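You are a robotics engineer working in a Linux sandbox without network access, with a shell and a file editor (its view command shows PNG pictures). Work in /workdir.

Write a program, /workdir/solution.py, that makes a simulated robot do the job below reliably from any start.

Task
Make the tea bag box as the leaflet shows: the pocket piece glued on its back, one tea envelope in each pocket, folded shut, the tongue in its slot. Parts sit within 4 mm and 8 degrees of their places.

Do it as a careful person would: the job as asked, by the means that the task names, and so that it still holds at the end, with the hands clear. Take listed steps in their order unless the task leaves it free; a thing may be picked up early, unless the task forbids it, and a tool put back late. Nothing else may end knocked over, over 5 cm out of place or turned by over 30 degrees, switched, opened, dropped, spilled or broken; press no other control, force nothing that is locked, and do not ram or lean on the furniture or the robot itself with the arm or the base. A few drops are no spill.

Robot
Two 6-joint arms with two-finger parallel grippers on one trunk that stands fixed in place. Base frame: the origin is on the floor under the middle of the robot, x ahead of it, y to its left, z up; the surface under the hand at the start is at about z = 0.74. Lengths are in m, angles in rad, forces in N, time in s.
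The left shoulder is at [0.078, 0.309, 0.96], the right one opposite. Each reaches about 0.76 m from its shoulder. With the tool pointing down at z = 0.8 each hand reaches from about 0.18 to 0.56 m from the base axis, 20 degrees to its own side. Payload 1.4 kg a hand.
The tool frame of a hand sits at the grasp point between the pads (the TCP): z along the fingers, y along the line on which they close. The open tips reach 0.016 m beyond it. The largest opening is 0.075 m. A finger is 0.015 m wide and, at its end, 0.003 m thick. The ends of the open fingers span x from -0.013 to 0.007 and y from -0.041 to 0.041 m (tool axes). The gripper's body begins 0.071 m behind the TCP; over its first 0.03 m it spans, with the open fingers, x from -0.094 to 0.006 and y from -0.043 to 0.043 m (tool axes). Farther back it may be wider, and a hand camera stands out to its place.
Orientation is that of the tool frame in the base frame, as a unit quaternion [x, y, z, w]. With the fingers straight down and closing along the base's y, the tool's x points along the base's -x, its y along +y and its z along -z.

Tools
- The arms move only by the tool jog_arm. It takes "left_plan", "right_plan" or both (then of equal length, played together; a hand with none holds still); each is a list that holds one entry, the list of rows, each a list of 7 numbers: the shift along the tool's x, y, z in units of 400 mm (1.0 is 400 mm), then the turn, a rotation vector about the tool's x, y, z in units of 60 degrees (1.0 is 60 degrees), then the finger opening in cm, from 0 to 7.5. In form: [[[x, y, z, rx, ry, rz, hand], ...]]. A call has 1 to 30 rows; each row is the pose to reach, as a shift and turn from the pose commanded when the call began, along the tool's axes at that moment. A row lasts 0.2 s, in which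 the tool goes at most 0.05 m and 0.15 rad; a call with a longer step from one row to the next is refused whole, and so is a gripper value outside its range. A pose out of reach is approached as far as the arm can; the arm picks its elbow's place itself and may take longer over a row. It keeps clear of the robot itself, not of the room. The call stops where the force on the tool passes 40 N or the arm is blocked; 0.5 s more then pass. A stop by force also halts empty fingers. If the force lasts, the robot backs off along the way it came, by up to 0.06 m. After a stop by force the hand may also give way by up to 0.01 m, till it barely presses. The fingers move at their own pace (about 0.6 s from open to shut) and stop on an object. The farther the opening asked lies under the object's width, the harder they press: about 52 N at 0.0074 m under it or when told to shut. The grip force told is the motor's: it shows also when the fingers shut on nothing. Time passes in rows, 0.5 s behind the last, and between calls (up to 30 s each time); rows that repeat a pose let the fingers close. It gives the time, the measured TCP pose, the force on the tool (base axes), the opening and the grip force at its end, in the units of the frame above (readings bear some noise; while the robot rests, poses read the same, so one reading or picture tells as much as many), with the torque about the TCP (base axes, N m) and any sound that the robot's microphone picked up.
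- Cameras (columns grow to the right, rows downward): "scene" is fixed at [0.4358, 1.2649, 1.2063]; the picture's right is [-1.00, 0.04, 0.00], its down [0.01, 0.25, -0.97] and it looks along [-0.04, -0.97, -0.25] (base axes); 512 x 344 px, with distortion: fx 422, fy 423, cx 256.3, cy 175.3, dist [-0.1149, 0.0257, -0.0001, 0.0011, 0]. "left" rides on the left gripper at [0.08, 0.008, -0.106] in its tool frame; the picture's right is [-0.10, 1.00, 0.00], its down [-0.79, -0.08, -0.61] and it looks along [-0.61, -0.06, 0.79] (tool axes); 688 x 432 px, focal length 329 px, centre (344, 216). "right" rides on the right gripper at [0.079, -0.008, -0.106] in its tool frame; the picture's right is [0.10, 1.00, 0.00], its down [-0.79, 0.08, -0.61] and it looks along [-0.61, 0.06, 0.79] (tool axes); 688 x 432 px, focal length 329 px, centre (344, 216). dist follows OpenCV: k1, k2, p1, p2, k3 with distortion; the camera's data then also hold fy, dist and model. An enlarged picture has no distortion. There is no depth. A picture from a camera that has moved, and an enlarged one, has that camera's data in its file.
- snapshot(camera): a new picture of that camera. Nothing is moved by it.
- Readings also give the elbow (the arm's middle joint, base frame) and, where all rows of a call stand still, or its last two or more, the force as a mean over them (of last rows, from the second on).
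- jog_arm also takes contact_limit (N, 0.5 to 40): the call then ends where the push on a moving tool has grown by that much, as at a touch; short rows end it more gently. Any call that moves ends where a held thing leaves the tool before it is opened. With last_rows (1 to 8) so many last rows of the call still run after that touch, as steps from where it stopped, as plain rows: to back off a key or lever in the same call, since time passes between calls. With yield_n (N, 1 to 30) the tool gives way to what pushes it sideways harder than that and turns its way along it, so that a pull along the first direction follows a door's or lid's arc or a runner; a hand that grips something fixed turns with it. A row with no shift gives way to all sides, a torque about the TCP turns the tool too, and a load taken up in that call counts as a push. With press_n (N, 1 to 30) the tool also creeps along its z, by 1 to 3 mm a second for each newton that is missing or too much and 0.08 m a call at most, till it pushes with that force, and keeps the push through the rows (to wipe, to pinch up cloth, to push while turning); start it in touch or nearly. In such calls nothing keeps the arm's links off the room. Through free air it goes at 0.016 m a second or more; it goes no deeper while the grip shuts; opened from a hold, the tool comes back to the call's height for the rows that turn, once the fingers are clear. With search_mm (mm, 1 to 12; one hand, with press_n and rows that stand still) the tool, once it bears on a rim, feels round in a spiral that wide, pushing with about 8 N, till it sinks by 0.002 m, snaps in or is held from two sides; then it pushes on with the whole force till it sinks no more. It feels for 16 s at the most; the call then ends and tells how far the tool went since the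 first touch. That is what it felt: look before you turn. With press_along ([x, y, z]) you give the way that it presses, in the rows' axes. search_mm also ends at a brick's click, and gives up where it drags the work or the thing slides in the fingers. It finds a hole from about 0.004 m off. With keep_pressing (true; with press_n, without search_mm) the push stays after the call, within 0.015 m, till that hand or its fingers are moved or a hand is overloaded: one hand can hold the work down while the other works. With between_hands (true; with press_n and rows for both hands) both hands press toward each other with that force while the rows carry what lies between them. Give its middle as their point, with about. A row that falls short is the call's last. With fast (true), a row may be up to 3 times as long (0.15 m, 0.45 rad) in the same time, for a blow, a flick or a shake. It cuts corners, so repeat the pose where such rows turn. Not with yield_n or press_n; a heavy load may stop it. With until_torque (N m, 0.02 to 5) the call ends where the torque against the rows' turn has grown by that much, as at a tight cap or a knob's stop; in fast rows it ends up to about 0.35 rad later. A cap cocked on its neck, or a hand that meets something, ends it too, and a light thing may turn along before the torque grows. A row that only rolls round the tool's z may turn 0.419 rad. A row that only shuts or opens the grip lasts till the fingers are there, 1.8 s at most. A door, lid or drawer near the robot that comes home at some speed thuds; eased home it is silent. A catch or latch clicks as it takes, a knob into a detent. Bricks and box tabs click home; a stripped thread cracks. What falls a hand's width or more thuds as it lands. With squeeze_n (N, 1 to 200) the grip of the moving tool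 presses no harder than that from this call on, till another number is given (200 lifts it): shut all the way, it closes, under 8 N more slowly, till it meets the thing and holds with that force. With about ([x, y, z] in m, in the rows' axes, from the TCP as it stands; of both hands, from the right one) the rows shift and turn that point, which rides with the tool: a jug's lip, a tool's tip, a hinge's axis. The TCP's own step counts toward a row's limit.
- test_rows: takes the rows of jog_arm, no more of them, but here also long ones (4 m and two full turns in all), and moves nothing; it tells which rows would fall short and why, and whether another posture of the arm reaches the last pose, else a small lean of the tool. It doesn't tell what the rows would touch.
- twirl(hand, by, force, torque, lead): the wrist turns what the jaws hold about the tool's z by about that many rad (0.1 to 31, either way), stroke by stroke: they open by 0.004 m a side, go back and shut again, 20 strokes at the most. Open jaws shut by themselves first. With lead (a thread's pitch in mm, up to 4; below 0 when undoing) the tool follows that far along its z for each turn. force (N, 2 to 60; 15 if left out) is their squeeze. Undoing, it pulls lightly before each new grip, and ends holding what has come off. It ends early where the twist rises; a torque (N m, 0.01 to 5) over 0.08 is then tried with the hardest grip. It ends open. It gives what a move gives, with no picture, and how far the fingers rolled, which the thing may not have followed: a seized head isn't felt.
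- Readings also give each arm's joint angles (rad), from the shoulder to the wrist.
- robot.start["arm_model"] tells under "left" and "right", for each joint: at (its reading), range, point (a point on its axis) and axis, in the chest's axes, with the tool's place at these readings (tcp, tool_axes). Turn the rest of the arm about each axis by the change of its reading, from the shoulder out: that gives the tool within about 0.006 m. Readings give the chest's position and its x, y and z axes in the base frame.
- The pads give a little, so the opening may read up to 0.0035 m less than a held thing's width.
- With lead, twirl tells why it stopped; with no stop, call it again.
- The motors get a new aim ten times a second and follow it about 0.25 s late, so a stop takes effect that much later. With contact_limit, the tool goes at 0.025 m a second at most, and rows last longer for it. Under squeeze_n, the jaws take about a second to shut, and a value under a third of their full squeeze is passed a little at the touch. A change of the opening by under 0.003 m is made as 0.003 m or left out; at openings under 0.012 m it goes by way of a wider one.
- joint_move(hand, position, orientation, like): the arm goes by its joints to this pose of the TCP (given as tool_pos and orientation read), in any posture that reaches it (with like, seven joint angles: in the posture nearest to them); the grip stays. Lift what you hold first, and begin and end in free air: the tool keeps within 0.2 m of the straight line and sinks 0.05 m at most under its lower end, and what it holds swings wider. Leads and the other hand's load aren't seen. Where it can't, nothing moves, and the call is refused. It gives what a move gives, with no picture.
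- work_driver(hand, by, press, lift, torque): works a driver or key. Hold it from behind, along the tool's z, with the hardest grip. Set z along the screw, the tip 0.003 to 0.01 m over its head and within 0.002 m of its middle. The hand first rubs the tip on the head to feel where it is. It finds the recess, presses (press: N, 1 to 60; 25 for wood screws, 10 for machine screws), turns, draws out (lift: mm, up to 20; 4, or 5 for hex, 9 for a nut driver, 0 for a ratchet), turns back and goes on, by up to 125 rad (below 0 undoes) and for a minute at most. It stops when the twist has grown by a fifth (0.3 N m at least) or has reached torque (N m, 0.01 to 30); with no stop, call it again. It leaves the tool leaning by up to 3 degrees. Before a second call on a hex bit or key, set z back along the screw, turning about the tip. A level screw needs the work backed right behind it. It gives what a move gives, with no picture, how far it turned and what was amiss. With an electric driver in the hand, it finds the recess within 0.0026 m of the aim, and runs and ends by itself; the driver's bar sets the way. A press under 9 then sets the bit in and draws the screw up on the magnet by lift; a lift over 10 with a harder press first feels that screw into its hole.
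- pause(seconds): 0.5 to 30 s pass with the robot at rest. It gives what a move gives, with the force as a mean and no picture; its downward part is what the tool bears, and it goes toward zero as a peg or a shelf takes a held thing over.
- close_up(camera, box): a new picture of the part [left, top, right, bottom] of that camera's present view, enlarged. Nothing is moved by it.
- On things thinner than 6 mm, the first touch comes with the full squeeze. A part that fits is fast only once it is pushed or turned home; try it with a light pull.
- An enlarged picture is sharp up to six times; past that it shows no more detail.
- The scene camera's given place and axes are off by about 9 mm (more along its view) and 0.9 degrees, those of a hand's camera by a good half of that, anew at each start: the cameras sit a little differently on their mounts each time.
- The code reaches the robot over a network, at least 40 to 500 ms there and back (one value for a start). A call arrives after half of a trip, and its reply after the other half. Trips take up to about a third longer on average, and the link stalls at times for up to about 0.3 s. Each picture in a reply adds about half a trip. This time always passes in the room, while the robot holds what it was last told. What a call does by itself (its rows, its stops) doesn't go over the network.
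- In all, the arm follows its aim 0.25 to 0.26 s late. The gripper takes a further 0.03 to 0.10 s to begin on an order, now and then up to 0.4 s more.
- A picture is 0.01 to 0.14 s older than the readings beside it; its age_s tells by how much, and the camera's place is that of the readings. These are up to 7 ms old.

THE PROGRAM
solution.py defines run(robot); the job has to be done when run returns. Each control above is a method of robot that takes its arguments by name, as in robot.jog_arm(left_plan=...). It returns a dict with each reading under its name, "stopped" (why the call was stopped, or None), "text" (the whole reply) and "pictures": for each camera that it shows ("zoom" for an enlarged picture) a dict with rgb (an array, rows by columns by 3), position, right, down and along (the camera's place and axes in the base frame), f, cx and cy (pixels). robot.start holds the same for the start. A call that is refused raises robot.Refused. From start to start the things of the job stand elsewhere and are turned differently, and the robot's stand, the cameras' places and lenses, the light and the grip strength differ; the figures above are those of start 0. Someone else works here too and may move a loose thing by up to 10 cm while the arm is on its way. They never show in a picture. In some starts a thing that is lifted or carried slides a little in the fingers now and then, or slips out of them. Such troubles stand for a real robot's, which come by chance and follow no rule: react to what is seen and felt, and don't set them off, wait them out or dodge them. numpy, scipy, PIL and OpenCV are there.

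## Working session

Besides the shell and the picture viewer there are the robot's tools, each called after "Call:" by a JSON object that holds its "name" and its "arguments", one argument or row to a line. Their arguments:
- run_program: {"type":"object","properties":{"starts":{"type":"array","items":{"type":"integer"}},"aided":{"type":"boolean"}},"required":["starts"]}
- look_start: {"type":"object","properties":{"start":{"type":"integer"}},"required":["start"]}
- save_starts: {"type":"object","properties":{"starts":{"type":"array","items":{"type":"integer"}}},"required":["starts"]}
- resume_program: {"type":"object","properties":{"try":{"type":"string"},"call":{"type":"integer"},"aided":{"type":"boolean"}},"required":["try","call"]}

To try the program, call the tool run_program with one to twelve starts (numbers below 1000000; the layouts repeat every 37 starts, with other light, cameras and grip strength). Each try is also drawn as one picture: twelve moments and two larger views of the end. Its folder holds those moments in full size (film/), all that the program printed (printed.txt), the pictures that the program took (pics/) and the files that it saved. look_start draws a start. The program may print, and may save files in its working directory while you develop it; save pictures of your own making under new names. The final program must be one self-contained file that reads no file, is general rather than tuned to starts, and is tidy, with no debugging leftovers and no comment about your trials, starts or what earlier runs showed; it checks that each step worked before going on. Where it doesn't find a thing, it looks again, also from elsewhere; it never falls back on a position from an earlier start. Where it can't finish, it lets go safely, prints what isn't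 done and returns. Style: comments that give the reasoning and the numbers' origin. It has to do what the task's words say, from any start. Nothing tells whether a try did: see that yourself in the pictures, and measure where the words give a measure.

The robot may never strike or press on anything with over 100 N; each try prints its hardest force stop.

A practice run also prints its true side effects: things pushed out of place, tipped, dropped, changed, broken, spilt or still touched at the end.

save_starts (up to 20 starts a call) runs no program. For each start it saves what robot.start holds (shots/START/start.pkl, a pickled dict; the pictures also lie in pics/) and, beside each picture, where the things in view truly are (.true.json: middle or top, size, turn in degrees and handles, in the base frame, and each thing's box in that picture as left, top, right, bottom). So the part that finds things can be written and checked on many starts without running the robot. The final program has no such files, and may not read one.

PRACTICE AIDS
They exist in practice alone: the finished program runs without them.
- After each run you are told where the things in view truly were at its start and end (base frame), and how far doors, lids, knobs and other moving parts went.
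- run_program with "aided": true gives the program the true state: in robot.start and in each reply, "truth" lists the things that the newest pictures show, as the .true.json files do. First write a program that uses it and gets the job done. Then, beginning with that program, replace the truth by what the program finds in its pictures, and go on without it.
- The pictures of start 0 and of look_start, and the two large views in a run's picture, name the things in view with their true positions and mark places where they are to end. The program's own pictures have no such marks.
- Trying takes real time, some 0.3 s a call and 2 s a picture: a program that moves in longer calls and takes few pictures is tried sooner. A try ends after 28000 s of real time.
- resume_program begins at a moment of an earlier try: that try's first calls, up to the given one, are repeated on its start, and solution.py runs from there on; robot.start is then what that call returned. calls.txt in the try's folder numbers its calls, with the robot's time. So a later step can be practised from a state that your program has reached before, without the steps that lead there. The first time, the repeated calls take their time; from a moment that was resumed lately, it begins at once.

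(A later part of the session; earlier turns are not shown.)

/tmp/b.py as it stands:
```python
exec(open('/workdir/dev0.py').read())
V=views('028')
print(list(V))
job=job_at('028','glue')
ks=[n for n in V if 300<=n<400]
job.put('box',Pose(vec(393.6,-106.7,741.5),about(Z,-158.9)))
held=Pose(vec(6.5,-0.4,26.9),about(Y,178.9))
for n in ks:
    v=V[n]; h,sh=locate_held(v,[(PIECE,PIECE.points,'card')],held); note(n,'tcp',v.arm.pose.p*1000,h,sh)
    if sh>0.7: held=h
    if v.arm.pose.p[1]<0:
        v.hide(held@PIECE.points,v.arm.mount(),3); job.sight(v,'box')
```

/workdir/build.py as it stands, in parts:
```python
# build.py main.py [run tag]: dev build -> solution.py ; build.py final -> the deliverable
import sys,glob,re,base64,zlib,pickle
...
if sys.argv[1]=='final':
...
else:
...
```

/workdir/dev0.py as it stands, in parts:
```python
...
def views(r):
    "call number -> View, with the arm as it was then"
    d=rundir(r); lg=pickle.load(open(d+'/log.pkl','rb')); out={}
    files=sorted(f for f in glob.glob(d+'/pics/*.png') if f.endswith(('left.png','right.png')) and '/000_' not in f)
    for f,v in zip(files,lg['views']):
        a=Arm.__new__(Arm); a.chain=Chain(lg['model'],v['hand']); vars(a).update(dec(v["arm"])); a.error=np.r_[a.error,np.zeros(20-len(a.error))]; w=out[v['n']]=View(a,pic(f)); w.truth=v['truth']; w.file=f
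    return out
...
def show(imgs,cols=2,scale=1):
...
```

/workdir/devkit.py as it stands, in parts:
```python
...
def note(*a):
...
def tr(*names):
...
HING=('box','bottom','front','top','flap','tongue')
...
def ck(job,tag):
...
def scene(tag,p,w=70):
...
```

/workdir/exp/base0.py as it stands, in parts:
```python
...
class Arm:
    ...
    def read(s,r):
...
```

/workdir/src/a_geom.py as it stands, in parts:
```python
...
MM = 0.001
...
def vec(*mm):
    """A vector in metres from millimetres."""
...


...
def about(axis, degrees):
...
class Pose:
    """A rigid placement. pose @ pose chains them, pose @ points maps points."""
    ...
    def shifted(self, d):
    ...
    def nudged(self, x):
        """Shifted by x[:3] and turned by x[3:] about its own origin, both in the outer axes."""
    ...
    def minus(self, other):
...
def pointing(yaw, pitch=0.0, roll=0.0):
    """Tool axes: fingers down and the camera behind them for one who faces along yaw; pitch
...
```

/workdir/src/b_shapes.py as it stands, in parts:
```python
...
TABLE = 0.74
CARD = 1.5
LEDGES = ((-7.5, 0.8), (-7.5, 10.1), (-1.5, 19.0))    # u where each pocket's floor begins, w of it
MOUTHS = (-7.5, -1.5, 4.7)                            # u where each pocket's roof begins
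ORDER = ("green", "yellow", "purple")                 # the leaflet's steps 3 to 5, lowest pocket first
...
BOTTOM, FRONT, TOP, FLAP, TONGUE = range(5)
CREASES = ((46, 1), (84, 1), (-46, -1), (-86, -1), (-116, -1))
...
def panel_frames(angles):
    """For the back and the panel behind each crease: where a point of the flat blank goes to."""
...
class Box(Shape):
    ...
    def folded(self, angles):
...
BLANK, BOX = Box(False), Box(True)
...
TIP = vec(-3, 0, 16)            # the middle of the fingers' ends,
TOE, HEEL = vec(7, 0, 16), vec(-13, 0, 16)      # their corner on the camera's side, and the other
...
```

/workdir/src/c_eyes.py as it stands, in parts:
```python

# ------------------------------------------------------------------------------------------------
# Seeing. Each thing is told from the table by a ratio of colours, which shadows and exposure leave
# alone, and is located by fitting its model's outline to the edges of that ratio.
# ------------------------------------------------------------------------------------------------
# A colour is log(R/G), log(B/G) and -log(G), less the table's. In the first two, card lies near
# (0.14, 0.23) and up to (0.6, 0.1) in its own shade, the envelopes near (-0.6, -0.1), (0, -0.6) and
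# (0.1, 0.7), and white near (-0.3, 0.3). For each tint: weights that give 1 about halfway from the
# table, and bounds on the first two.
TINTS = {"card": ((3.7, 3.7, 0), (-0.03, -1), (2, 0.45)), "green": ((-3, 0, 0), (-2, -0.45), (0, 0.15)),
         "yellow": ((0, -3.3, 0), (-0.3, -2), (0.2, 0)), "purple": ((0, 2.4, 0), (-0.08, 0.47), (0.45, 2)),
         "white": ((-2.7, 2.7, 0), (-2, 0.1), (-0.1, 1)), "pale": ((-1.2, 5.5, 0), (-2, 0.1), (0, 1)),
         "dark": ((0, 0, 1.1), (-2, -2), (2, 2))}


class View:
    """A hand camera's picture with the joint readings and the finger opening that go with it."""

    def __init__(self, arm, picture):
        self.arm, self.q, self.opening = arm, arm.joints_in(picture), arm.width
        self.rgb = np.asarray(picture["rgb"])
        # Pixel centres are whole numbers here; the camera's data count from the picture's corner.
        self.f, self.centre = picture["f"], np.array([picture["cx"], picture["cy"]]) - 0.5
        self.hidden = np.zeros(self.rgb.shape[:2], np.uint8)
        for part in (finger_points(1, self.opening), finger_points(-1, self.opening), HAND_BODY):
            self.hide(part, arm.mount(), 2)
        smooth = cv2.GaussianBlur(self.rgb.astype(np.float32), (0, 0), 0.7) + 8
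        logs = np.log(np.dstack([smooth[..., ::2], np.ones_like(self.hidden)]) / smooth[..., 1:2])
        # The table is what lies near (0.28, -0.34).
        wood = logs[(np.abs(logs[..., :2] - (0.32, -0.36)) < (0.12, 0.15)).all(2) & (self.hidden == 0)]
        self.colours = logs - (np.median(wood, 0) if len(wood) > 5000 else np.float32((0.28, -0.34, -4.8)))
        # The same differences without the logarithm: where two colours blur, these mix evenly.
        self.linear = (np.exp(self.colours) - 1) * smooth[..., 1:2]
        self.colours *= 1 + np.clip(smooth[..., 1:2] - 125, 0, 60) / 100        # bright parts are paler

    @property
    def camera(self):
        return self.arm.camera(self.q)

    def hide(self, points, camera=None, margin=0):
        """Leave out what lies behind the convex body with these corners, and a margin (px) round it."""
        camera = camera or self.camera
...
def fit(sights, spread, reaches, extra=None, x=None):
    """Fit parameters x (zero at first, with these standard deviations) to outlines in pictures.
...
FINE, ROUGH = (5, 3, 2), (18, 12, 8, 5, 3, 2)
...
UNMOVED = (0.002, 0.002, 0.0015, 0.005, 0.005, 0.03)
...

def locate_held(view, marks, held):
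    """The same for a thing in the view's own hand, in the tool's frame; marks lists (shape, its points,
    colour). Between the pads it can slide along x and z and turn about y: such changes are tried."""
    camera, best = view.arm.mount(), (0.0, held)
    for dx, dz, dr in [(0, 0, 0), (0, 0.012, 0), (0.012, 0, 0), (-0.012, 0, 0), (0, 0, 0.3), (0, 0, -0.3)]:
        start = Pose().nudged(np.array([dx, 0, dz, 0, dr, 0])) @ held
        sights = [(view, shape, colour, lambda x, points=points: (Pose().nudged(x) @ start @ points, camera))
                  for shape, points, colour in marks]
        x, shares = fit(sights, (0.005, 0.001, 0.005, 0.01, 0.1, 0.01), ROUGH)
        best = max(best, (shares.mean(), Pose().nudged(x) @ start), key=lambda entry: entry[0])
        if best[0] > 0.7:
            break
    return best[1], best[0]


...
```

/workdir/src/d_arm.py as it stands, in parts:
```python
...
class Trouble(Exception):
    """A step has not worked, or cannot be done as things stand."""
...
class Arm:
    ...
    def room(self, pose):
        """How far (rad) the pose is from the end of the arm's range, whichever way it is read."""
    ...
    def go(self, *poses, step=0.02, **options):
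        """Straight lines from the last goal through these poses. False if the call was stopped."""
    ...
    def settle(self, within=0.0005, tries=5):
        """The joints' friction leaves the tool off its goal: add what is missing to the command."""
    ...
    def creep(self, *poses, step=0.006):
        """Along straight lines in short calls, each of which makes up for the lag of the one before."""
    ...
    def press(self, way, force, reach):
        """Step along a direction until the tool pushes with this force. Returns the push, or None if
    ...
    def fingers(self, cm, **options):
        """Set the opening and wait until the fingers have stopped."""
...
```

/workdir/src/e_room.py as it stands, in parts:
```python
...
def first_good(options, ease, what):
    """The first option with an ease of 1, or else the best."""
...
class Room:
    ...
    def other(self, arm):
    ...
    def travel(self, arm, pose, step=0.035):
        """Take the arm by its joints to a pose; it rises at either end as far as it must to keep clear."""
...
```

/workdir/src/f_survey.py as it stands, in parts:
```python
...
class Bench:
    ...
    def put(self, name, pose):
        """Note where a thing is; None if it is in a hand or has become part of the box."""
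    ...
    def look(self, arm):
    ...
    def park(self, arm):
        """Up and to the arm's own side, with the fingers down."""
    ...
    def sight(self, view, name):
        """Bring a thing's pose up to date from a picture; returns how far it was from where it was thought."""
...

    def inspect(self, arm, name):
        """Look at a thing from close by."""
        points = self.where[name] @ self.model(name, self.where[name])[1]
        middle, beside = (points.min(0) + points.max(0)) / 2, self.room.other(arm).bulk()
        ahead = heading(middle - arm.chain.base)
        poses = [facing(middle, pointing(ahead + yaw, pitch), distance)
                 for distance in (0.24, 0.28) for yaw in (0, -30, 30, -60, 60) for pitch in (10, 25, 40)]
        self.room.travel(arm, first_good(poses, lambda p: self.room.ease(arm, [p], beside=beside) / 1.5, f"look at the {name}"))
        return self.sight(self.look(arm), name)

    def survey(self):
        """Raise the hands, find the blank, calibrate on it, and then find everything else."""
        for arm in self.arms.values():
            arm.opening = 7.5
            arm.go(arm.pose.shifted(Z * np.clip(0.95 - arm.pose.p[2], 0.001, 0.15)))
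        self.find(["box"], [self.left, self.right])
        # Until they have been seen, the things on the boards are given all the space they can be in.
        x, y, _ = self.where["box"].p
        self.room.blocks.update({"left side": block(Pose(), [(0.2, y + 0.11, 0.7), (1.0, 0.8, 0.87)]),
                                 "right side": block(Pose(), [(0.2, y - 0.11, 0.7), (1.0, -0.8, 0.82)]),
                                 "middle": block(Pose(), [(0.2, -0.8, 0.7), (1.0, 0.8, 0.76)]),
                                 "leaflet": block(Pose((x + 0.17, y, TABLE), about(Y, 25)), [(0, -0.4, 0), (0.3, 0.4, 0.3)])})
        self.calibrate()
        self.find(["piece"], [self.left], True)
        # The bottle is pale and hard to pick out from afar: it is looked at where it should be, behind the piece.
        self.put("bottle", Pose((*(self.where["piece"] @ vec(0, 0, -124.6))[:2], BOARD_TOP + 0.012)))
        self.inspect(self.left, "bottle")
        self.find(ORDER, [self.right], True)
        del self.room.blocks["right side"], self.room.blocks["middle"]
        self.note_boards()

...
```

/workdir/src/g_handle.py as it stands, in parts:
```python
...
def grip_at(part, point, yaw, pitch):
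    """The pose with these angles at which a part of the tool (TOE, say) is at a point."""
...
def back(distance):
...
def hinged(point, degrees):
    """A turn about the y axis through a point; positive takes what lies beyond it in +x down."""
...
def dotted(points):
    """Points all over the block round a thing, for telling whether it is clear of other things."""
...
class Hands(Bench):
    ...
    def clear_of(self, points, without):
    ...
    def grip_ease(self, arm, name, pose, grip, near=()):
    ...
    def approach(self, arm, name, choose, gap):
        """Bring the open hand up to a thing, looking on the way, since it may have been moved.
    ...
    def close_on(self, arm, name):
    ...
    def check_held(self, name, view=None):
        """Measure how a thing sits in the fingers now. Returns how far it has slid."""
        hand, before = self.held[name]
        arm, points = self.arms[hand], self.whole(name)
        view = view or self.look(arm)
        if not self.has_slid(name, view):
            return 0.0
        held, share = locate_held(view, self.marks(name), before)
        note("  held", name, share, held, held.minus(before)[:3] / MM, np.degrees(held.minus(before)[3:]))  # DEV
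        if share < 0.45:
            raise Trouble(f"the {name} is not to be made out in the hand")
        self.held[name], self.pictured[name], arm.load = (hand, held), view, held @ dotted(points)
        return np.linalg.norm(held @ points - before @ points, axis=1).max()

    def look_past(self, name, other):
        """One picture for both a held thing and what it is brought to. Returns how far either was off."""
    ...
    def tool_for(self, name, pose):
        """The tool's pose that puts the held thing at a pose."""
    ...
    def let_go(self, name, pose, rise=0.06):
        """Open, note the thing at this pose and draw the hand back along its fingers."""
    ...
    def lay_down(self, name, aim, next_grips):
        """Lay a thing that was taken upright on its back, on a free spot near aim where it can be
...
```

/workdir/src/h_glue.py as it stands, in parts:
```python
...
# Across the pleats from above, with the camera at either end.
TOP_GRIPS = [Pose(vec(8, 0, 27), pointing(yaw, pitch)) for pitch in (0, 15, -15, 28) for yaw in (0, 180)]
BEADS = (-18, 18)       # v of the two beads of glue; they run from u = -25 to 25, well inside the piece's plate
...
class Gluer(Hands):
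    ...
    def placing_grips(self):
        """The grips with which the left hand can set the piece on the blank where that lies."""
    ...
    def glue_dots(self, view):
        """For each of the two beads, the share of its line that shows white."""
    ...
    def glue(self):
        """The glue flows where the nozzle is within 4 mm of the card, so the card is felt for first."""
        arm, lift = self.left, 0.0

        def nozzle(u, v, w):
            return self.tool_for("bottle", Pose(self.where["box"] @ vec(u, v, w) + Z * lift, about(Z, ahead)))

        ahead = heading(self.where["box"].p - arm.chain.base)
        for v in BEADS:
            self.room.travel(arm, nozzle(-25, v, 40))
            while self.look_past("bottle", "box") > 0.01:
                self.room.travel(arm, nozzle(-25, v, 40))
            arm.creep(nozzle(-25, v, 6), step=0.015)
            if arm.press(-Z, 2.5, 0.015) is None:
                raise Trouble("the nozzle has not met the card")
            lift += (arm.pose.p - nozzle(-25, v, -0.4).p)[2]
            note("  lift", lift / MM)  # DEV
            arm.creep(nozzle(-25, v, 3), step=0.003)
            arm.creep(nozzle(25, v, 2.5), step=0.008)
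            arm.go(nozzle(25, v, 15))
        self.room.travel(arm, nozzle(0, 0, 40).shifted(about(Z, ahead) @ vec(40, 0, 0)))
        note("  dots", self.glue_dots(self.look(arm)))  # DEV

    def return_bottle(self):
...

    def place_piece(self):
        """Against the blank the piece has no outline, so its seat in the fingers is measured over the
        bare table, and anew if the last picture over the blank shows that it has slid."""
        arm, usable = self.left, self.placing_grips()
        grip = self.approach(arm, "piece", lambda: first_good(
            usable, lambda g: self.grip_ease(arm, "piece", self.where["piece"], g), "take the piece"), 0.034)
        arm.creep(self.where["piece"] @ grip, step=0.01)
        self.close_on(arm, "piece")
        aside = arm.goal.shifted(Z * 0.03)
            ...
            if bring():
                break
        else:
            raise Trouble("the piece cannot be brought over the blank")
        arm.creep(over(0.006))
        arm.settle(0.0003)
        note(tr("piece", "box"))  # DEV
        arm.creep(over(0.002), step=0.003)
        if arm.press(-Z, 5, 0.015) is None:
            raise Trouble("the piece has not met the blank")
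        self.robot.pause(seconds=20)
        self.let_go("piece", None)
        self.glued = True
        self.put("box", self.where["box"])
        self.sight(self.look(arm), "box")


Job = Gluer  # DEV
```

```bash
cd /workdir && python3 - <<'E'
s=open('dev0.py').read()
s=s.replace("    for f,v in zip(files,lg['views']):","    files=files[len(files)-len(lg['views']):]\n    for f,v in zip(files,lg['views']):")
open('dev0.py','w').write(s)
E
ls runs/028*/pics | head -8; python3 /tmp/b.py
```

```text
179_left.json
179_left.png
183_left.json
183_left.png
191_left.json
191_left.png
199_left.json
199_left.png
[152, 160, 167, 175, 188, 192, 214, 237, 244, 251, 272, 275, 284, 291, 300, 310, 320, 323, 330, 333, 342, 345, 354, 363, 366, 375, 381, 389, 407]
300 tcp [355.83 80.55 795.76] ([ 6.5 -0.4 26.9] mm, [ -0.1 179.    0.7] deg) 0.96
310 tcp [ 387.7 -103.47 807.86] ([ 6.7 -0.3 27.5] mm, [  0.2 179.7   0.8] deg) 0.6119
  sight box 0.988 ([ 395.1 -106.1  740.8] mm, [  -0.4   -0.3 -158.9] deg) [ 1.47 0.57 -0.72]
320 tcp [ 388.68 -112.29 791.63] ([ 6.5 -0.4 26.9] mm, [ -0.2 178.7   0.7] deg) 0.56
  sight box 1.0 ([ 395.4 -106.6  740.6] mm, [  -0.6   -0.4 -159.1] deg) [ 0.28 -0.49 -0.21]
323 tcp [358.73 81.68 794.48] ([ 6.5 -0.4 26.8] mm, [ -0.1 178.8   0.7] deg) 0.9397
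330 tcp [ 384.08 -111.31 806.84] ([ 6.2 -0.4 30.7] mm, [ -0.1 178.1   0.5] deg) 0.5446
  sight box 1.0 ([ 395.  -107.2  741.3] mm, [  -0.5   -0.4 -159. ] deg) [-0.36 -0.55 0.78]
333 tcp [356.61 81.26 794.98] ([ 6.  -0.3 33.8] mm, [  0.  177.2   0.3] deg) 0.9163
342 tcp [ 384.41 -112.9 817.16] ([ 5.4 -0.3 39. ] mm, [  0.1 176.3   0.1] deg) 0.5779
  sight box 1.0 ([ 395.5 -106.7  741. ] mm, [  -0.5   -0.3 -159. ] deg) [ 0.5 0.45 -0.35]
345 tcp [357.26 81.64 795.82] ([ 5.4 -0.3 38.8] mm, [  0.1 175.7   0.2] deg) 0.9167
354 tcp [ 385.16 -115.11 823.59] ([ 5.3 -0.3 39.1] mm, [  0.1 176.1   0.2] deg) 0.58
  sight box 1.0 ([ 395.3 -107.   741.4] mm, [  -0.5   -0.3 -159.1] deg) [-0.17 -0.33 0.39]
363 tcp [ 382.31 -112.62 800.35] ([ 5.3 -0.3 39.1] mm, [  0.  176.2   0.2] deg) 0.67
  sight box 1.0 ([ 395.8 -105.9  741. ] mm, [  -0.6   -0.4 -159. ] deg) [ 0.46 1.13 -0.42]
366 tcp [357.66 81.89 797.7 ] ([ 4.8 -0.3 44.6] mm, [  0.2 174.7   0.1] deg) 0.9069
375 tcp [ 378.44 -113.38 823.94] ([ 4.6 -0.3 45. ] mm, [  0.1 175.2   0. ] deg) 0.7525
  sight box 0.9775 ([ 395.5 -106.6  741.7] mm, [  -0.5   -0.3 -159.1] deg) [-0.26 -0.71 0.76]
381 tcp [ 378.74 -112.99 805.08] ([ 4.7 -0.3 45. ] mm, [  0.2 175.3   0.1] deg) 0.7783
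  sight box 0.9808 ([ 396.2 -106.1  741.2] mm, [  -0.6   -0.4 -158.9] deg) [ 0.65 0.51 -0.54]
389 tcp [ 376.57 -113.76 792. ] ([ 4.6 -0.4 45.1] mm, [ -0.1 175.3   0.2] deg) 0.5101
  sight box 0.9727 ([ 395.5 -106.5  741.5] mm, [  -0.7   -0.4 -159. ] deg) [-0.67 -0.4 0.36]
```

```bash
cd /workdir && python3 - <<'E'
s=open('src/c_eyes.py').read()
s=s.replace("best = max(best, (shares.mean(), Pose().nudged(x) @ start), key=lambda entry: entry[0])","best = max(best, (shares.mean() - 0.1 * (best[0] > 0), Pose().nudged(x) @ start), key=lambda entry: entry[0])")
a=s.index("def locate_held")
s=s[:a]+'''def locate_box(views, pose, angles, spread, slack, reaches=ROUGH):
    """The same for the box, with the angles of its creases, which may be off by about slack (degrees)."""
    sights = [(v, BOX, "card", lambda x, camera=v.camera: (pose.nudged(x) @ BOX.folded(angles + x[6:]), camera)) for v in views]
    x, shares = fit(sights, np.r_[spread, slack * np.ones(5)], reaches)
    return pose.nudged(x), angles + x[6:], shares.max()


'''+s[a:]
open('src/c_eyes.py','w').write(s)

s=open('src/f_survey.py').read()
s=s.replace('''    def inspect(self, arm, name):
        """Look at a thing from close by."""''','''    def close_look(self, arm, name):
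        """A picture of a thing from close by."""''')
s=s.replace('''        return self.sight(self.look(arm), name)

    def survey(self):''','''        return self.look(arm)

    def survey(self):''')
s=s.replace('self.inspect(self.left, "bottle")','self.sight(self.close_look(self.left, "bottle"), "bottle")')
open('src/f_survey.py','w').write(s)

s=open('src/g_handle.py').read()
s=s.replace("if share < 0.45:\n            raise Trouble(f\"the {name} is not to be made out","if share < 0.4:\n            raise Trouble(f\"the {name} is not to be made out")
open('src/g_handle.py','w').write(s)

s=open('src/h_glue.py').read()
s=s.replace("Pose(vec(8, 0, 27), pointing(yaw, pitch))","Pose(vec(12, 0, 22), pointing(yaw, pitch))")
s=s.replace('''        self.room.travel(arm, nozzle(0, 0, 40).shifted(about(Z, ahead) @ vec(40, 0, 0)))
        note("  dots", self.glue_dots(self.look(arm)))  # DEV
''','')
a=s.index("    def place_piece"); b=s.index("        if arm.press(-Z, 5, 0.015) is None:")
s=s[:a]+'''    def hover(self, name, other, place, heights):
        """Bring a held thing down over its place, place(), by these heights, with a picture at each."""
        arm = self.arms[self.held[name][0]]
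        self.room.travel(arm, self.tool_for(name, place().shifted(Z * heights[0])))
        for height in heights:
            for _ in range(4):
                arm.creep(self.tool_for(name, place().shifted(Z * height)), step=0.015)
                arm.settle(0.0005 + height / 30)
                if self.look_past(name, other) < 0.001 + height / 4:
                    break
            else:
                raise Trouble(f"the {name} cannot be brought to its place")

    def place_piece(self):
        arm = self.left
        view = self.close_look(arm, "box")
        self.sight(view, "box")
        note("  dots", self.glue_dots(view))  # DEV
        usable = self.placing_grips()
        grip = self.approach(arm, "piece", lambda: first_good(
            usable, lambda g: self.grip_ease(arm, "piece", self.where["piece"], g), "take the piece"), 0.04)
        arm.creep(self.where["piece"] @ grip, step=0.01)
        self.close_on(arm, "piece")
        arm.go(arm.goal.shifted(Z * 0.025), step=0.01)
        self.check_held("piece")
        self.hover("piece", "box", lambda: self.where["box"], (0.025, 0.008))
        arm.creep(self.tool_for("piece", self.where["box"].shifted(Z * 0.006)))
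        arm.settle(0.0003)
        note(tr("piece", "box"))  # DEV
'''+s[b:]
s=s.replace("\n\nJob = Gluer  # DEV\n","")
open('src/h_glue.py','w').write(s)

open('src/i_box.py','w').write('''

# ------------------------------------------------------------------------------------------------
# Carrying the box by its pocket piece. No finger gets under a wing that lies flat, so each wing is
# first raised a little by tipping the box over that wing's crease. A crease keeps about 0.55 of
# what it is bent beyond 10 degrees.
# ------------------------------------------------------------------------------------------------
def tipped(pose, crease, degrees):
    """The box tipped over one of the back panel's two creases, which stays 1 mm over the table."""
    u, way = CREASES[crease]
    return pose.shifted(Z * 0.001) @ hinged(vec(u, 0, -CARD), way * degrees)


class Carrier(Gluer):
    def free_places(self, count=1500):
        """Poses in which the box lies clear of everything else."""
        middle = (self.room.blocks["glue board"][0].p[1] + self.room.blocks["rack"][0].p[1]) / 2
        footprint = dotted(BOX.folded(self.angles))
        poses = [Pose((x, middle + y, TABLE + CARD * MM), about(Z, yaw)) for x, y, yaw in
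                 np.random.default_rng(1).uniform((0.24, -0.14, -180), (0.5, 0.14, 180), (count, 3))]
        return [p for p in poses if self.clear_of(p @ footprint, ("box",)) > 0.015]

    def holds(self, poses, among=None):
        """The pairs (hand, number of the grip) with which the box can be held in all of these poses."""
        among = among or [(hand, k) for hand in self.arms for k in range(len(TOP_GRIPS))]
        return [(hand, k) for hand, k in among
                if self.room.ease(self.arms[hand], [p @ TOP_GRIPS[k] for p in poses[1:]], ("box", "table"), 0.075) > 0.7
                and self.grip_ease(self.arms[hand], "box", poses[0], TOP_GRIPS[k]) > 0.8]

    def take_box_to(self, ways):
        """Take the box and stand it at the first pose of the first of these ways (lists of poses)
        that a hand can follow; if need be, it is put down and taken anew. Returns that way."""
        now = self.holds([self.where["box"]])
        if not now:
            raise Trouble("the box is out of reach")
        way, holds = next(((w, h) for w in ways for h in [self.holds(w, now)] if h), (None, None))
        if way is None:
            later = list({hold for w in ways[:40] for hold in self.holds(w)})
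            self.set_down(self.take_box_to([[p] for p in self.free_places(400) if later and self.holds([p], later)])[0])
            return self.take_box_to(ways)
        arm, grip = self.arms[holds[0][0]], TOP_GRIPS[holds[0][1]]
        note("  box", holds, way[0])  # DEV
        self.park(self.room.other(arm))
        self.approach(arm, "box", lambda: grip, 0.04)
        arm.creep(self.where["box"] @ grip, step=0.01)
        self.close_on(arm, "box")
        arm.go(arm.goal.shifted(Z * 0.02), step=0.01)
        self.carry_box(way[0])
        return way

    def carry_box(self, pose):
        arm = self.arms[self.held["box"][0]]
        self.room.travel(arm, self.tool_for("box", pose.shifted(Z * 0.02)), step=0.02)
        self.check_held("box")
        arm.creep(self.tool_for("box", pose.shifted(Z * 0.001)), step=0.01)

    def set_down(self, pose):
        arm = self.arms[self.held["box"][0]]
        self.let_go("box", pose)
        self.sight(self.look(arm), "box")

    def tip_box(self, pose, crease, degrees):
        arm = self.arms[self.held["box"][0]]
        path = [self.tool_for("box", tipped(pose, crease, a)) for a in np.linspace(0, degrees, 9)]
        arm.go(*path, step=0.008)
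        note("  tipped", tr(*HING, "envelope"), arm.force)  # DEV
        self.robot.pause(seconds=2)
        arm.go(*path[::-1], step=0.008)
        self.angles[crease] = max(self.angles[crease], 0.55 * (degrees - 10))
        self.pictured.pop("box", None)

    def measure_creases(self, view, slack=5):
        pose, angles, share = locate_box([view], self.where["box"], self.angles, UNMOVED, slack)
        note("  creases", share, pose, angles, tr(*HING))  # DEV
        if share < 0.5:
            raise Trouble("the box is not to be made out")
        self.angles = angles
        self.put("box", pose)
''')

open('src/j_fill.py','w').write('''

# ------------------------------------------------------------------------------------------------
# Steps 3 to 5: an envelope goes into each pocket.
# ------------------------------------------------------------------------------------------------
# In the rack an envelope is taken by its side edges from the label's side. Held so, the fingers would
# reach under it, so it is laid down and taken again at its tail, by the fingers' lowest corner.
RACK_GRIPS = [grip_at(vec(-3, 0, 9), vec(-22, 0, 0), 180, pitch - 90) for pitch in (40, 35, 30, 25, 18, 10)]
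TAIL_GRIP = grip_at(TOE, vec(-30, 0, -2.2), 0, 36)


def entering(pocket, u, lift, dip):
    """An envelope's pose in the box's frame: the lower edge of its nose at u, lift (mm) over the
    pocket's floor, and its nose down by dip degrees."""
    R = about(Y, dip)
    return Pose(vec(u, 0, LEDGES[pocket][1] + lift) - R @ vec(34, 0, -2.5), R)


def way_in(pocket):
    """Down onto the ledge before the pocket's mouth and along the floor, until the fingers are 2 mm
    from the side walls."""
    mouth = MOUTHS[pocket]
    return [entering(pocket, mouth - 5, 7, 9), entering(pocket, mouth - 2, 1, 9),
            entering(pocket, mouth + 6, 0.8, 7), entering(pocket, 13, 0.8, 5)]


class Filler(Carrier):
    def raise_top(self):
        """Raise the top wing by about 12 degrees and leave the box with its mouths toward the right hand."""
        def ease(pose):
            return self.room.ease(self.right, [pose @ way_in(k)[i] @ TAIL_GRIP for k in (0, 2) for i in (0, -1)], ("box", "table"), 0.075)

        aim = np.array([0.34, (self.room.blocks["glue board"][0].p[1] + self.room.blocks["rack"][0].p[1]) / 2])
        places = sorted((p for p in self.free_places() if 0 < p.yaw < 110 and ease(p) > 1),
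                        key=lambda p: np.linalg.norm(p.p[:2] - aim) + abs(p.yaw - 70) / 600)
        pose = self.take_box_to([[p, tipped(p, TOP, 32)] for p in places])[0]
        arm = self.arms[self.held["box"][0]]
        self.tip_box(pose, TOP, 32)
        self.set_down(pose)
        self.measure_creases(self.close_look(arm, "box"))

    def lay_envelope(self, name):
        arm, near = self.right, ("rack", "bars -90", "bars 0", "bars 90")
        grip = self.approach(arm, name, lambda: first_good(
            RACK_GRIPS, lambda g: self.grip_ease(arm, name, self.where[name], g, near), f"take the {name} envelope"), 0.035)
        arm.creep(self.where[name] @ grip, step=0.012)
        self.close_on(arm, name)
        arm.go(arm.goal.shifted(Z * 0.03), step=0.008)
        note(tr("envelope"))  # DEV
        self.lay_down(name, (self.where["box"] @ vec(-60, -110, 0))[:2], [TAIL_GRIP])

    def take_by_tail(self, name):
        """The envelope is only 5 mm thick, so the open fingers feel for the table on either side of it."""
        arm = self.right
        self.approach(arm, name, lambda: TAIL_GRIP, 0.02)
        arm.creep((self.where[name] @ TAIL_GRIP).shifted(Z * 0.004), step=0.008)
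        arm.settle()
        if arm.press(-Z, 2.5, 0.012) is None:
            raise Trouble("the fingers have not met the table")
        note("  table at", (arm.pose @ TOE)[2] / MM, arm.force)  # DEV
        arm.go(arm.goal.shifted(Z * 0.001))
        self.close_on(arm, name)
        arm.go(arm.goal.shifted(Z * 0.025), step=0.008)
        self.check_held(name)

    def insert(self, name):
        arm, way = self.right, way_in(ORDER.index(name))
        self.hover(name, "box", lambda: self.where["box"] @ way[0], (0.02, 0.0))
        note(tr("envelope", "box"))  # DEV
        for pose in way:
            arm.creep(self.tool_for(name, self.where["box"] @ pose), step=0.003)
            scene("in", self.where["box"].p, 35)  # DEV
        self.look(arm)  # DEV
        self.let_go(name, None)
        self.look(arm)  # DEV
        note(tr("envelope", "box"))  # DEV


Job = Filler  # DEV
''')
E
cat > m2.py <<'E'
def main(job):
    job.raise_top(); note(tr(*HING)); ck(job,'top')
    for name in ORDER:
        job.lay_envelope(name); ck(job,'lay_'+name)
        job.take_by_tail(name); job.insert(name); ck(job,name)
E
python3 build.py m2.py 027_start0 piece
```

```text
resume 027_start0 call 338
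```

Call:
{"name": "resume_program", "arguments": {
  "try": "027_start0",
  "call": 338,
  "aided": true
}}

```text
start 0: the program ran to its end; ended at 874 s after 347 calls; force stops 0; side effects: none; picture: runs/029_start0/film.png
truly, at the start (base frame, m): tea bag box middle [0.435, 0.03, 0.741], turned 63.0 degrees; pleated pocket piece middle [0.379, 0.334, 0.792], turned -93.0 degrees; tea envelope middle [0.486, -0.25, 0.782], turned -110.0 degrees; tea envelope middle [0.318, -0.187, 0.782], turned -110.0 degrees; tea envelope middle [0.402, -0.218, 0.782], turned -110.0 degrees; sachet board middle [0.402, -0.218, 0.753], turned -110.0 degrees; tea bag box bottom middle [0.493, 0.001, 0.741], turned to 0.0 degrees (shut 90.0, open 0.0); tea bag box top middle [0.376, 0.06, 0.741], turned to 0.0 degrees (shut 90.0, open 0.0); craft glue middle [0.521, 0.326, 0.814], turned -93.0 degrees; glue board middle [0.436, 0.331, 0.765], turned -93.0 degrees; tea bag box front middle [0.549, -0.028, 0.741], turned to 0.0 degrees (shut 90.0, open 0.0); tea bag box flap middle [0.345, 0.075, 0.741], turned to 0.0 degrees (shut 90.0, open 0.0); tea bag box tongue middle [0.327, 0.084, 0.741], turned to 0.0 degrees (shut 90.0, open 0.0); tea towel middle [0.576, 0.567, 0.761], its own corners [[0.457, 0.638, 0.747], [0.457, 0.482, 0.759], [0.693, 0.496, 0.747], [0.693, 0.637, 0.747]], 32% lying open; linen tray middle [0.575, 0.565, 0.76], turned -90.0 degrees; leaflet middle [0.764, -0.067, 0.873], turned -110.0 degrees
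truly, at the end (base frame, m): tea bag box middle [0.345, 0.07, 0.741], turned 166.0 degrees; pleated pocket piece middle [0.344, 0.071, 0.761], turned 166.0 degrees; tea envelope middle [0.338, 0.047, 0.747], turned 164.0 degrees; tea envelope middle [0.337, 0.049, 0.755], turned 163.0 degrees; tea envelope middle [0.338, 0.05, 0.762], turned 166.0 degrees; tea bag box flap middle [0.32, -0.026, 0.753], turned to 1.3 degrees (shut 90.0, open 0.0); tea bag box tongue middle [0.315, -0.044, 0.758], turned to 1.1 degrees (shut 90.0, open 0.0); tea bag box top middle [0.329, 0.007, 0.745], turned to 12.6 degrees (shut 90.0, open 0.0); tea bag box bottom middle [0.361, 0.133, 0.741], turned to 0.1 degrees (shut 90.0, open 0.0); tea bag box front middle [0.376, 0.195, 0.741], turned to 0.0 degrees (shut 90.0, open 0.0); sachet board middle [0.402, -0.218, 0.753], turned -110.0 degrees; craft glue middle [0.496, 0.323, 0.814], turned -89.0 degrees; glue board middle [0.412, 0.328, 0.765], turned -94.0 degrees; leaflet middle [0.764, -0.067, 0.873], turned -110.0 degrees; tea towel middle [0.576, 0.567, 0.761], its own corners [[0.457, 0.638, 0.747], [0.457, 0.482, 0.759], [0.693, 0.496, 0.747], [0.693, 0.637, 0.747]], 32% lying open; linen tray middle [0.575, 0.565, 0.76], turned -90.0 degrees
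truly, parts that move: tea bag box bottom turns from 90 (shut) to 0 (open) degrees: 0 at the start, 0 to 0.1 on the way, 0.1 at the end; tea bag box top turns from 90 (shut) to 0 (open) degrees: 0 at the start, 0 to 29.9 on the way, 12.6 at the end; tea bag box front turns from 90 (shut) to 0 (open) degrees: 0 at the start, 0 to 0.1 on the way, 0 at the end; tea bag box flap turns from 90 (shut) to 0 (open) degrees: 0 at the start, 0 to 1.4 on the way, 1.3 at the end; tea bag box tongue turns from 90 (shut) to 0 (open) degrees: 0 at the start, 0 to 1.1 on the way, 1.1 at the end
```

```bash
cd /workdir && ./o "" 260
```

```text
/workdir/runs/029_start0
#338 t468   box [('right', 2), ('right', 6)] ([341.4  62.  741.5] mm, [ 0.   0.  71.8] deg)
#343 t479   sight box 0.9902 ([435.   34.4 742.4] mm, [ -0.1   0.1 -26.8] deg) [ 1.44 -0.35 0.76]
#351 t487   sight box 0.919 ([435.3  34.9 743.2] mm, [  0.    0.2 -26.8] deg) [0.23 0.48 0.76]
#357 t495   shut on box 0.0677 8.2 [-3.2 -1.7 0.8]
#363 t504   held box 0.9543 ([16.  -0.  19.8] mm, [   0.  -165.3   -0.2] deg) [-1.99 -0.01 1.69] [-0.14 -0.22 0.09]
#366 t509   tipped box=[337.  50. 765.]/163.0/31 envelope=[ 486. -250.  782.]/-110.0/90 envelope=[ 318. -187.  782.]/-110.0/90 envelope=[ 402. -218.  782.]/-110.0/90 bottom=0.1 top=29.9 flap=1.4 front=0.0 [ 1.5 -0.1 -0.2]
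#374 t521   sight box 0.9798 ([341.6  63.  741.8] mm, [ 0.4 -0.7 72.1] deg) [0.26 0.98 0.34]
#374 t521   ease look at the box 3.0664
#377 t524   creases 0.995 ([340.4  64.4 741.3] mm, [ 0.3 -0.6 72.4] deg) [ 0.92 -1.48 11.95 0. 0. ] box=[342.  58. 741.]/162.0/0 bottom=0.1 top=12.7 flap=1.3 front=0.1
#377 t524 box=[342.  58. 741.]/162.0/0 bottom=0.1 top=12.7 flap=1.3 front=0.1
#377 t524 == checkpoint top
#377 t524   ease take the green envelope 1.0536
#381 t530   sight green 1.0 ([ 489.2 -245.5  778. ] mm, [-115.9   20.9  116. ] deg) [-2.12 0.15 0.42]
#390 t538   sight green 0.9922 ([ 488.9 -245.2  778.5] mm, [-115.8   21.1  116. ] deg) [-0.33 0.3 0.43]
#395 t546   shut on green 0.0558 5.9 [-0.2 -1. 2. ]
#396 t548 envelope=[ 487. -247.  809.]/-110.0/90 envelope=[ 318. -187.  782.]/-110.0/90 envelope=[ 402. -218.  782.]/-110.0/90
#396 t548   ease lay the green down 1.1116
#396 t548   lay ([433.   -7.3 742.5] mm, [  0.    0.  115.1] deg) 10
#399 t554   held green 0.9932 ([13.   0.5 26.8] mm, [-163.1   -0.1  -76.1] deg) [0.85 0.52 1.16] [-0.14 -0.17 0.09]
#405 t562   sight green 1.0 ([431.7  -8.6 740.2] mm, [ -0.1   0.1 114.7] deg) [-1.23 -1.36 -2.29]
#405 t562 == checkpoint lay_green
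#408 t570   sight green 1.0 ([429.1  -4.5 740.2] mm, [ -0.7   0.3 114.9] deg) [-2.58 4.16 0.02]
#418 t580   sight green 0.9714 ([430.   -5.9 741.1] mm, [ -0.2  -0.1 114.8] deg) [ 0.88 -1.47 0.86]
#431 t592   table at 737.8126 [ 0.5 -0.6 3.8]
#434 t597   shut on green 0.0554 8.6 [-1.2 -1.1 1.9]
#438 t601   held green 0.9062 ([-16.5  -0.1  29.3] mm, [   0.1 -144.5    0.2] deg) [ 2.4 -0.09 -1.51] [-0.05 -0.45 0.02]
#444 t608   unmoved -3 0.3377
#444 t608   held green 0.8878 ([-18.7   0.   26.6] mm, [   0.2 -153.4    0.4] deg) [-2.19 0.12 -2.71] [-0.1 -8.99 0.09]
#444 t608   sight box 0.8442 ([342.3  64.4 741. ] mm, [ 0.1 -0.7 72.2] deg) [ 1.93 -0.05 -0.33]
#449 t613   unmoved 0 0.8953
#449 t613   sight box 0.8404 ([340.9  65.3 741.4] mm, [ 0.1 -0.7 72.4] deg) [-1.4 0.96 0.44]
#458 t621   unmoved 0 0.8714
#458 t621   sight box 0.8252 ([341.3  65.7 741.4] mm, [ 0.2 -0.8 72.5] deg) [ 0.34 0.35 -0.02]
#458 t621 box=[342.  59. 741.]/162.0/0 envelope=[328.  18. 759.]/162.0/8 envelope=[ 318. -187.  782.]/-110.0/90 envelope=[ 402. -218.  782.]/-110.0/90
#460 t622 in box=[342.  59. 741.]/162.0/0 top=12.7 flap=1.3 tongue=1.1 bottom=0.1 front=0.1
#464 t626 in box=[342.  59. 741.]/162.0/0 top=12.7 flap=1.3 tongue=1.1 bottom=0.1 front=0.1
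#468 t630 in box=[342.  59. 741.]/162.0/0 top=12.7 flap=1.3 tongue=1.1 bottom=0.1 front=0.1
#474 t636 in box=[344.  64. 741.]/164.0/0 top=12.7 flap=1.3 tongue=1.1 bottom=0.1 front=0.1
#483 t645 box=[343.  65. 741.]/164.0/0 envelope=[336.  42. 747.]/162.0/1 envelope=[ 318. -187.  782.]/-110.0/90 envelope=[ 402. -218.  782.]/-110.0/90
#483 t645 == checkpoint green
#483 t645   ease take the yellow envelope 1.3465
#486 t650   sight yellow 0.9831 ([ 318.2 -183.7  780.4] mm, [-115.4   21.3  116.3] deg) [ 0.42 -0.23 1.67]
#493 t657   sight yellow 0.816 ([ 319.3 -183.8  780.1] mm, [-116.9   19.1  117.6] deg) [ 1.1 -0.16 -0.25]
#496 t659   sight yellow 0.8438 ([ 319.6 -184.2  779.9] mm, [-117.3   18.2  118.1] deg) [ 0.3 -0.39 -0.2 ]
#501 t668   shut on yellow 0.0558 6.3 [-0.5 0.3 0. ]
#502 t669 envelope=[336.  42. 747.]/162.0/1 envelope=[ 318. -187.  811.]/-110.0/90 envelope=[ 402. -218.  782.]/-110.0/90
#502 t669   ease lay the yellow down 1.1636
#502 t669   lay ([433.   -5.9 742.5] mm, [  0.    0.  115.1] deg) 25
#505 t675   held yellow 1.0 ([ 6.9  0.2 29.2] mm, [-150.3   -2.4  -97.1] deg) [1.12 0.19 0.92] [-0.16 -0.88 1.7 ]
#510 t682   sight yellow 1.0 ([433.   -7.8 743. ] mm, [ -0.1   0.  116.1] deg) [-0. -1.95 0.5 ]
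#510 t682 == checkpoint lay_yellow
#513 t690   sight yellow 1.0 ([431.   -5.5 741.8] mm, [ -0.1  -0.2 116.3] deg) [-1.97 2.33 -1.24]
#524 t701   sight yellow 1.0 ([431.7  -6.1 741.9] mm, [  0.   -0.3 116. ] deg) [ 0.69 -0.63 0.13]
#539 t715   table at 737.3229 [-0.5 -1.3 4.3]
#542 t720   shut on yellow 0.0554 6.5 [ 0. -0.8 3.7]
#546 t724   held yellow 0.9545 ([-18.5  -0.1  30.3] mm, [  -0.  -144.4    0.5] deg) [ 1.92 -0.12 -0.58] [-0.22 -0.46 0.24]
#551 t730   unmoved 0 0.5142
#551 t730   sight box 0.8365 ([344.   70.2 741.2] mm, [ 0.2 -0.6 73.8] deg) [ 2.69 4.54 -0.19]
#559 t737   unmoved 0 0.5902
#559 t737   sight box 0.8086 ([343.1  70.8 741.5] mm, [ 0.3 -0.7 73.9] deg) [-0.82 0.55 0.29]
#559 t737 box=[343.  65. 741.]/164.0/0 envelope=[336.  42. 747.]/162.0/1 envelope=[332.  30. 766.]/164.0/9 envelope=[ 402. -218.  782.]/-110.0/90
#561 t739 in box=[343.  65. 741.]/164.0/0 top=12.6 flap=1.3 tongue=1.1 bottom=0.1 front=0.0
#565 t742 in box=[344.  66. 741.]/164.0/0 top=12.6 flap=1.3 tongue=1.1 bottom=0.1 front=0.0
#569 t746 in box=[344.  66. 741.]/164.0/0 top=12.6 flap=1.3 tongue=1.1 bottom=0.1 front=0.0
#573 t749 in box=[345.  69. 741.]/166.0/0 top=12.6 flap=1.3 tongue=1.1 bottom=0.1 front=0.0
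#580 t757 box=[344.  69. 741.]/166.0/0 envelope=[337.  45. 747.]/164.0/1 envelope=[337.  48. 755.]/163.0/3 envelope=[ 402. -218.  782.]/-110.0/90
#580 t757 == checkpoint yellow
#580 t757   ease take the purple envelope 3.647
#583 t762   sight purple 1.0 ([ 404.4 -215.6  779. ] mm, [-115.9   21.2  115.8] deg) [ 5.37 -1.22 -3.95]
#592 t770   sight purple 0.9769 ([ 404.4 -214.2  778.7] mm, [-115.8   21.1  116. ] deg) [-0.01 1.41 -0.32]
#600 t777   sight purple 0.9621 ([ 404.1 -213.7  778.6] mm, [-115.8   21.2  116. ] deg) [-0.34 0.53 -0.14]
#605 t785   shut on purple 0.0558 9.0 [-0.1 0.2 -0.2]
#606 t786 envelope=[337.  45. 747.]/164.0/1 envelope=[337.  48. 755.]/163.0/3 envelope=[ 402. -217.  811.]/-110.0/90
#606 t786   ease lay the purple down 1.164
#606 t786   lay ([446.9  -6.7 742.5] mm, [  0.    0.  111.2] deg) 10
#609 t792   held purple 1.0 ([11.9  0.5 26.5] mm, [-162.9   -0.1  -76.5] deg) [0.36 0.5 1.08] [-0.2 -0.43 0.02]
#615 t801   sight purple 1.0 ([446.1  -8.5 740.1] mm, [ -0.1   0.1 111.2] deg) [-0.88 -1.79 -2.36]
#615 t801 == checkpoint lay_purple
#619 t810   sight purple 1.0 ([443.9  -4.6 741.6] mm, [ -0.6   0.3 111.3] deg) [-2.13 3.88 1.41]
#629 t819   sight purple 1.0 ([443.7  -4.9 741.3] mm, [ -0.3   0.1 111.4] deg) [-0.21 -0.3 -0.24]
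#635 t824   sight purple 1.0 ([444.4  -6.  741. ] mm, [ -0.3   0.1 111.1] deg) [ 0.7 -1.1 -0.27]
#648 t837   table at 737.3622 [-5.6 -2.4 5. ]
#651 t841   shut on purple 0.0554 8.2 [-3. -1.7 2.7]
#654 t844   held purple 0.8925 ([-16.7   0.2  29.5] mm, [  -0.1 -144.3    0.1] deg) [ 1.99 0.17 -0.93] [ 0.05 -0.46 -0.17]
#658 t849   unmoved 0 0.7653
#658 t849   sight box 0.9338 ([344.5  74.1 740.9] mm, [ 0.4 -0.4 75.9] deg) [ 1.35 3.37 -0.59]
#665 t856   unmoved 0 0.7431
#665 t856   sight box 0.866 ([343.9  74.1 741.5] mm, [ 0.3 -0.7 76.1] deg) [-0.57 -0.04 0.56]
#665 t856 box=[344.  69. 741.]/166.0/0 envelope=[337.  45. 747.]/164.0/1 envelope=[337.  48. 755.]/163.0/3 envelope=[336.  39. 776.]/166.0/9
#667 t857 in box=[344.  69. 741.]/166.0/0 top=12.6 flap=1.3 tongue=1.1 bottom=0.1 front=0.0
#671 t861 in box=[344.  69. 741.]/166.0/0 top=12.6 flap=1.3 tongue=1.1 bottom=0.1 front=0.0
#675 t864 in box=[345.  70. 741.]/166.0/0 top=12.6 flap=1.3 tongue=1.1 bottom=0.1 front=0.0
#678 t866 in box=[345.  70. 741.]/166.0/0 top=12.6 flap=1.3 tongue=1.1 bottom=0.1 front=0.0
#685 t874 box=[345.  70. 741.]/166.0/0 envelope=[338.  47. 747.]/164.0/1 envelope=[337.  49. 755.]/163.0/3 envelope=[338.  50. 762.]/166.0/7
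#685 t874 == checkpoint purple
#685 t874 end cpu 9.1876
```

```bash
cd /workdir && cat > /tmp/b.py <<'E'
exec(open('/workdir/dev0.py').read())
V=views('029')
show([V[n].rgb for n in (418,458,483,665,685,377)],3,0.75)
E
python3 /tmp/b.py
```

```text
(no output)
```

View /tmp/m.png

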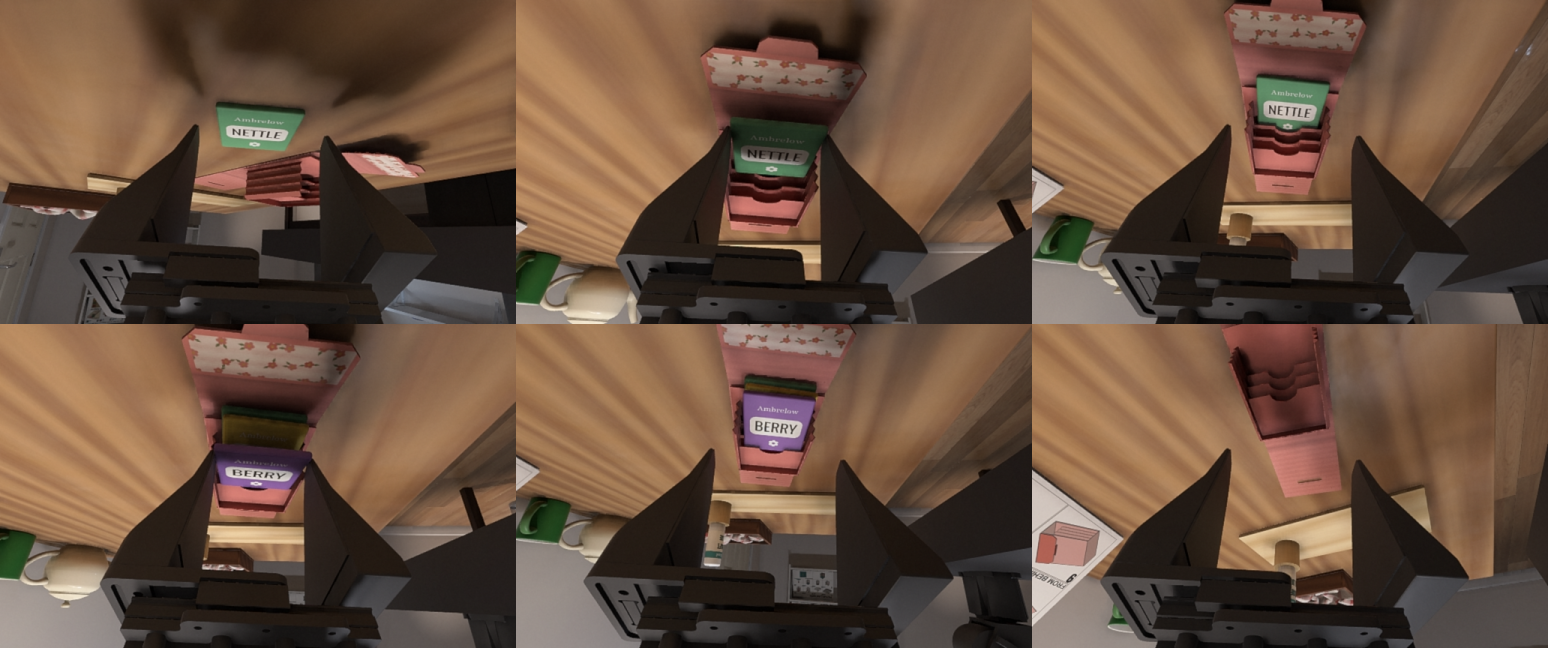

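```bash
cd /workdir
python3 - <<'E'
s=open('/workdir/src/j_fill.py').read()
s=s.replace("entering(pocket, 13, 0.8, 5)]","entering(pocket, (9, 10.5, 13)[pocket], 0.8, 5)]")
s=s.replace('''            scene("in", self.where["box"].p, 35)  # DEV
        self.look(arm)  # DEV
''','')
s=s.replace("\n\nJob = Filler  # DEV\n","")
open('/workdir/src/j_fill.py','w').write(s)
open('/workdir/src/k_fold.py','w').write('''

# ------------------------------------------------------------------------------------------------
# Steps 6 to 9: folding. The box lies across the robot, and each hand works on the wing on its own
# side with the tips of its shut fingers, leaning outward so that the two hands keep apart.
# ------------------------------------------------------------------------------------------------
STRIP = -38         # u of the bare strip of the piece's plate, where a fingertip holds the box down


def leaning(box, point, lean):
    """The tool's pose with TIP at a point of the box's frame, the fingers' ends along the creases,
    the camera toward the robot and the hand leaning toward +u."""
    R = about(Y, lean) @ pointing(-90 * np.sign(box.R[1, 0]))
    return box @ Pose(point - R @ TIP, R)


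def pushing(box, angles, crease, distance, lean, gap=0.0):
    """The same with the fingers' ends (6 mm thick together) on the outside of the panel behind a
    crease, at a distance from the crease."""
    u, way = CREASES[crease]
    frame = panel_frames(angles)[crease + 1]
    out = -frame.R[:, 2]
    return leaning(box, frame @ vec(u + way * distance, 0, -CARD) + out * (gap + 3 * abs(out @ about(Y, lean)[:, 0])) * MM, lean)


def between(*stations, step=6):
    """Angles on the way through these, at most step degrees apart."""
    way = [np.array(stations[0], float)]
    for station in stations[1:]:
        way += list(np.linspace(way[-1], station, int(np.abs(way[-1] - station).max() / step) + 2)[1:])
    return way


class Folder(Filler):
    def folding_hands(self, box):
        """The hand on the front's side and the one on the top's."""
        return (self.left, self.right) if box.R[1, 0] > 0 else (self.right, self.left)

    def fold_ease(self, box):
        front, top = self.folding_hands(box)
        poses = {front: [leaning(box, vec(u, 0, w), 45) for u, w in ((150, 25), (100, 95), (20, 105), (-10, 60), (15, 38))],
                 top: [leaning(box, vec(u, 0, w), lean) for u, w, lean in
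                       ((-135, 25, -50), (-116, 8, 35), (-110, 3, -45), (STRIP, 0, -35), (-50, 80, -45), (-20, 40, -30))]}
        return min(self.room.ease(arm, poses[arm], ("box", "table"), 0.0) for arm in poses)

    def seat_envelopes(self):
        """Tipped steeply over its bottom crease, the box lets the envelopes slide home."""
        places = [p for p in self.free_places() if abs(p.R[1, 0]) > 0.7]
        places = sorted(places, key=lambda p: np.linalg.norm(p.minus(self.where["box"]) * (1, 1, 1, 0, 0, 0.1)))
        places = [p for p in places if self.fold_ease(p) > 0.8]
        note("  fold places", len(places))  # DEV
        pose = self.take_box_to([[p, tipped(p, BOTTOM, 30), tipped(p, BOTTOM, 57)] for p in places])[0]
        arm = self.arms[self.held["box"][0]]
        self.tip_box(pose, BOTTOM, 57)
        self.set_down(pose)

    def bend_tongue(self):
        """The tongue is taken between the fingertips and turned over about its crease."""
        box = self.where["box"]
        arm = self.folding_hands(box)[1]
        self.park(self.room.other(arm))

        def fork(lean, gap, w=None):
            crease = panel_frames(self.angles)[FLAP + 1] @ vec(CREASES[TONGUE][0], 0, -CARD / 2)
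            return leaning(self.where["box"], crease * (1, 1, 1 if w is None else 0) + vec(0, 0, w or 0), lean) @ back(gap * MM)

        arm.opening = 1.6
        self.room.travel(arm, fork(-50, 40))
        self.measure_creases(self.look(arm))
        arm.creep(fork(-50, 14), step=0.015)
        arm.settle()
        self.measure_creases(self.look(arm), 2)
        arm.creep(fork(-50, 1.5), step=0.005)
        arm.fingers(0.3, squeeze_n=200)
        note("  forked", arm.width, arm.force); self.look(arm); note(tr(*HING))  # DEV
        for lean in (-30, -10, 10, 25, 35):
            arm.creep(fork(lean, 1.5), step=0.02)
            self.look(arm); note(lean, tr(*HING), arm.force)  # DEV
        arm.creep(fork(0, 1.5), step=0.02)
        arm.fingers(1.6)
        arm.go(fork(0, 40), step=0.008)
        self.look(arm); note(tr(*HING))  # DEV


Job = Folder  # DEV
''')
E
cat > m2.py <<'E'
def main(job):
    job.seat_envelopes(); note(tr(*HING,'envelope')); ck(job,'seat')
    job.bend_tongue(); ck(job,'bent')
E
python3 build.py m2.py 029_start0 purple
```

```text
resume 029_start0 call 685
```

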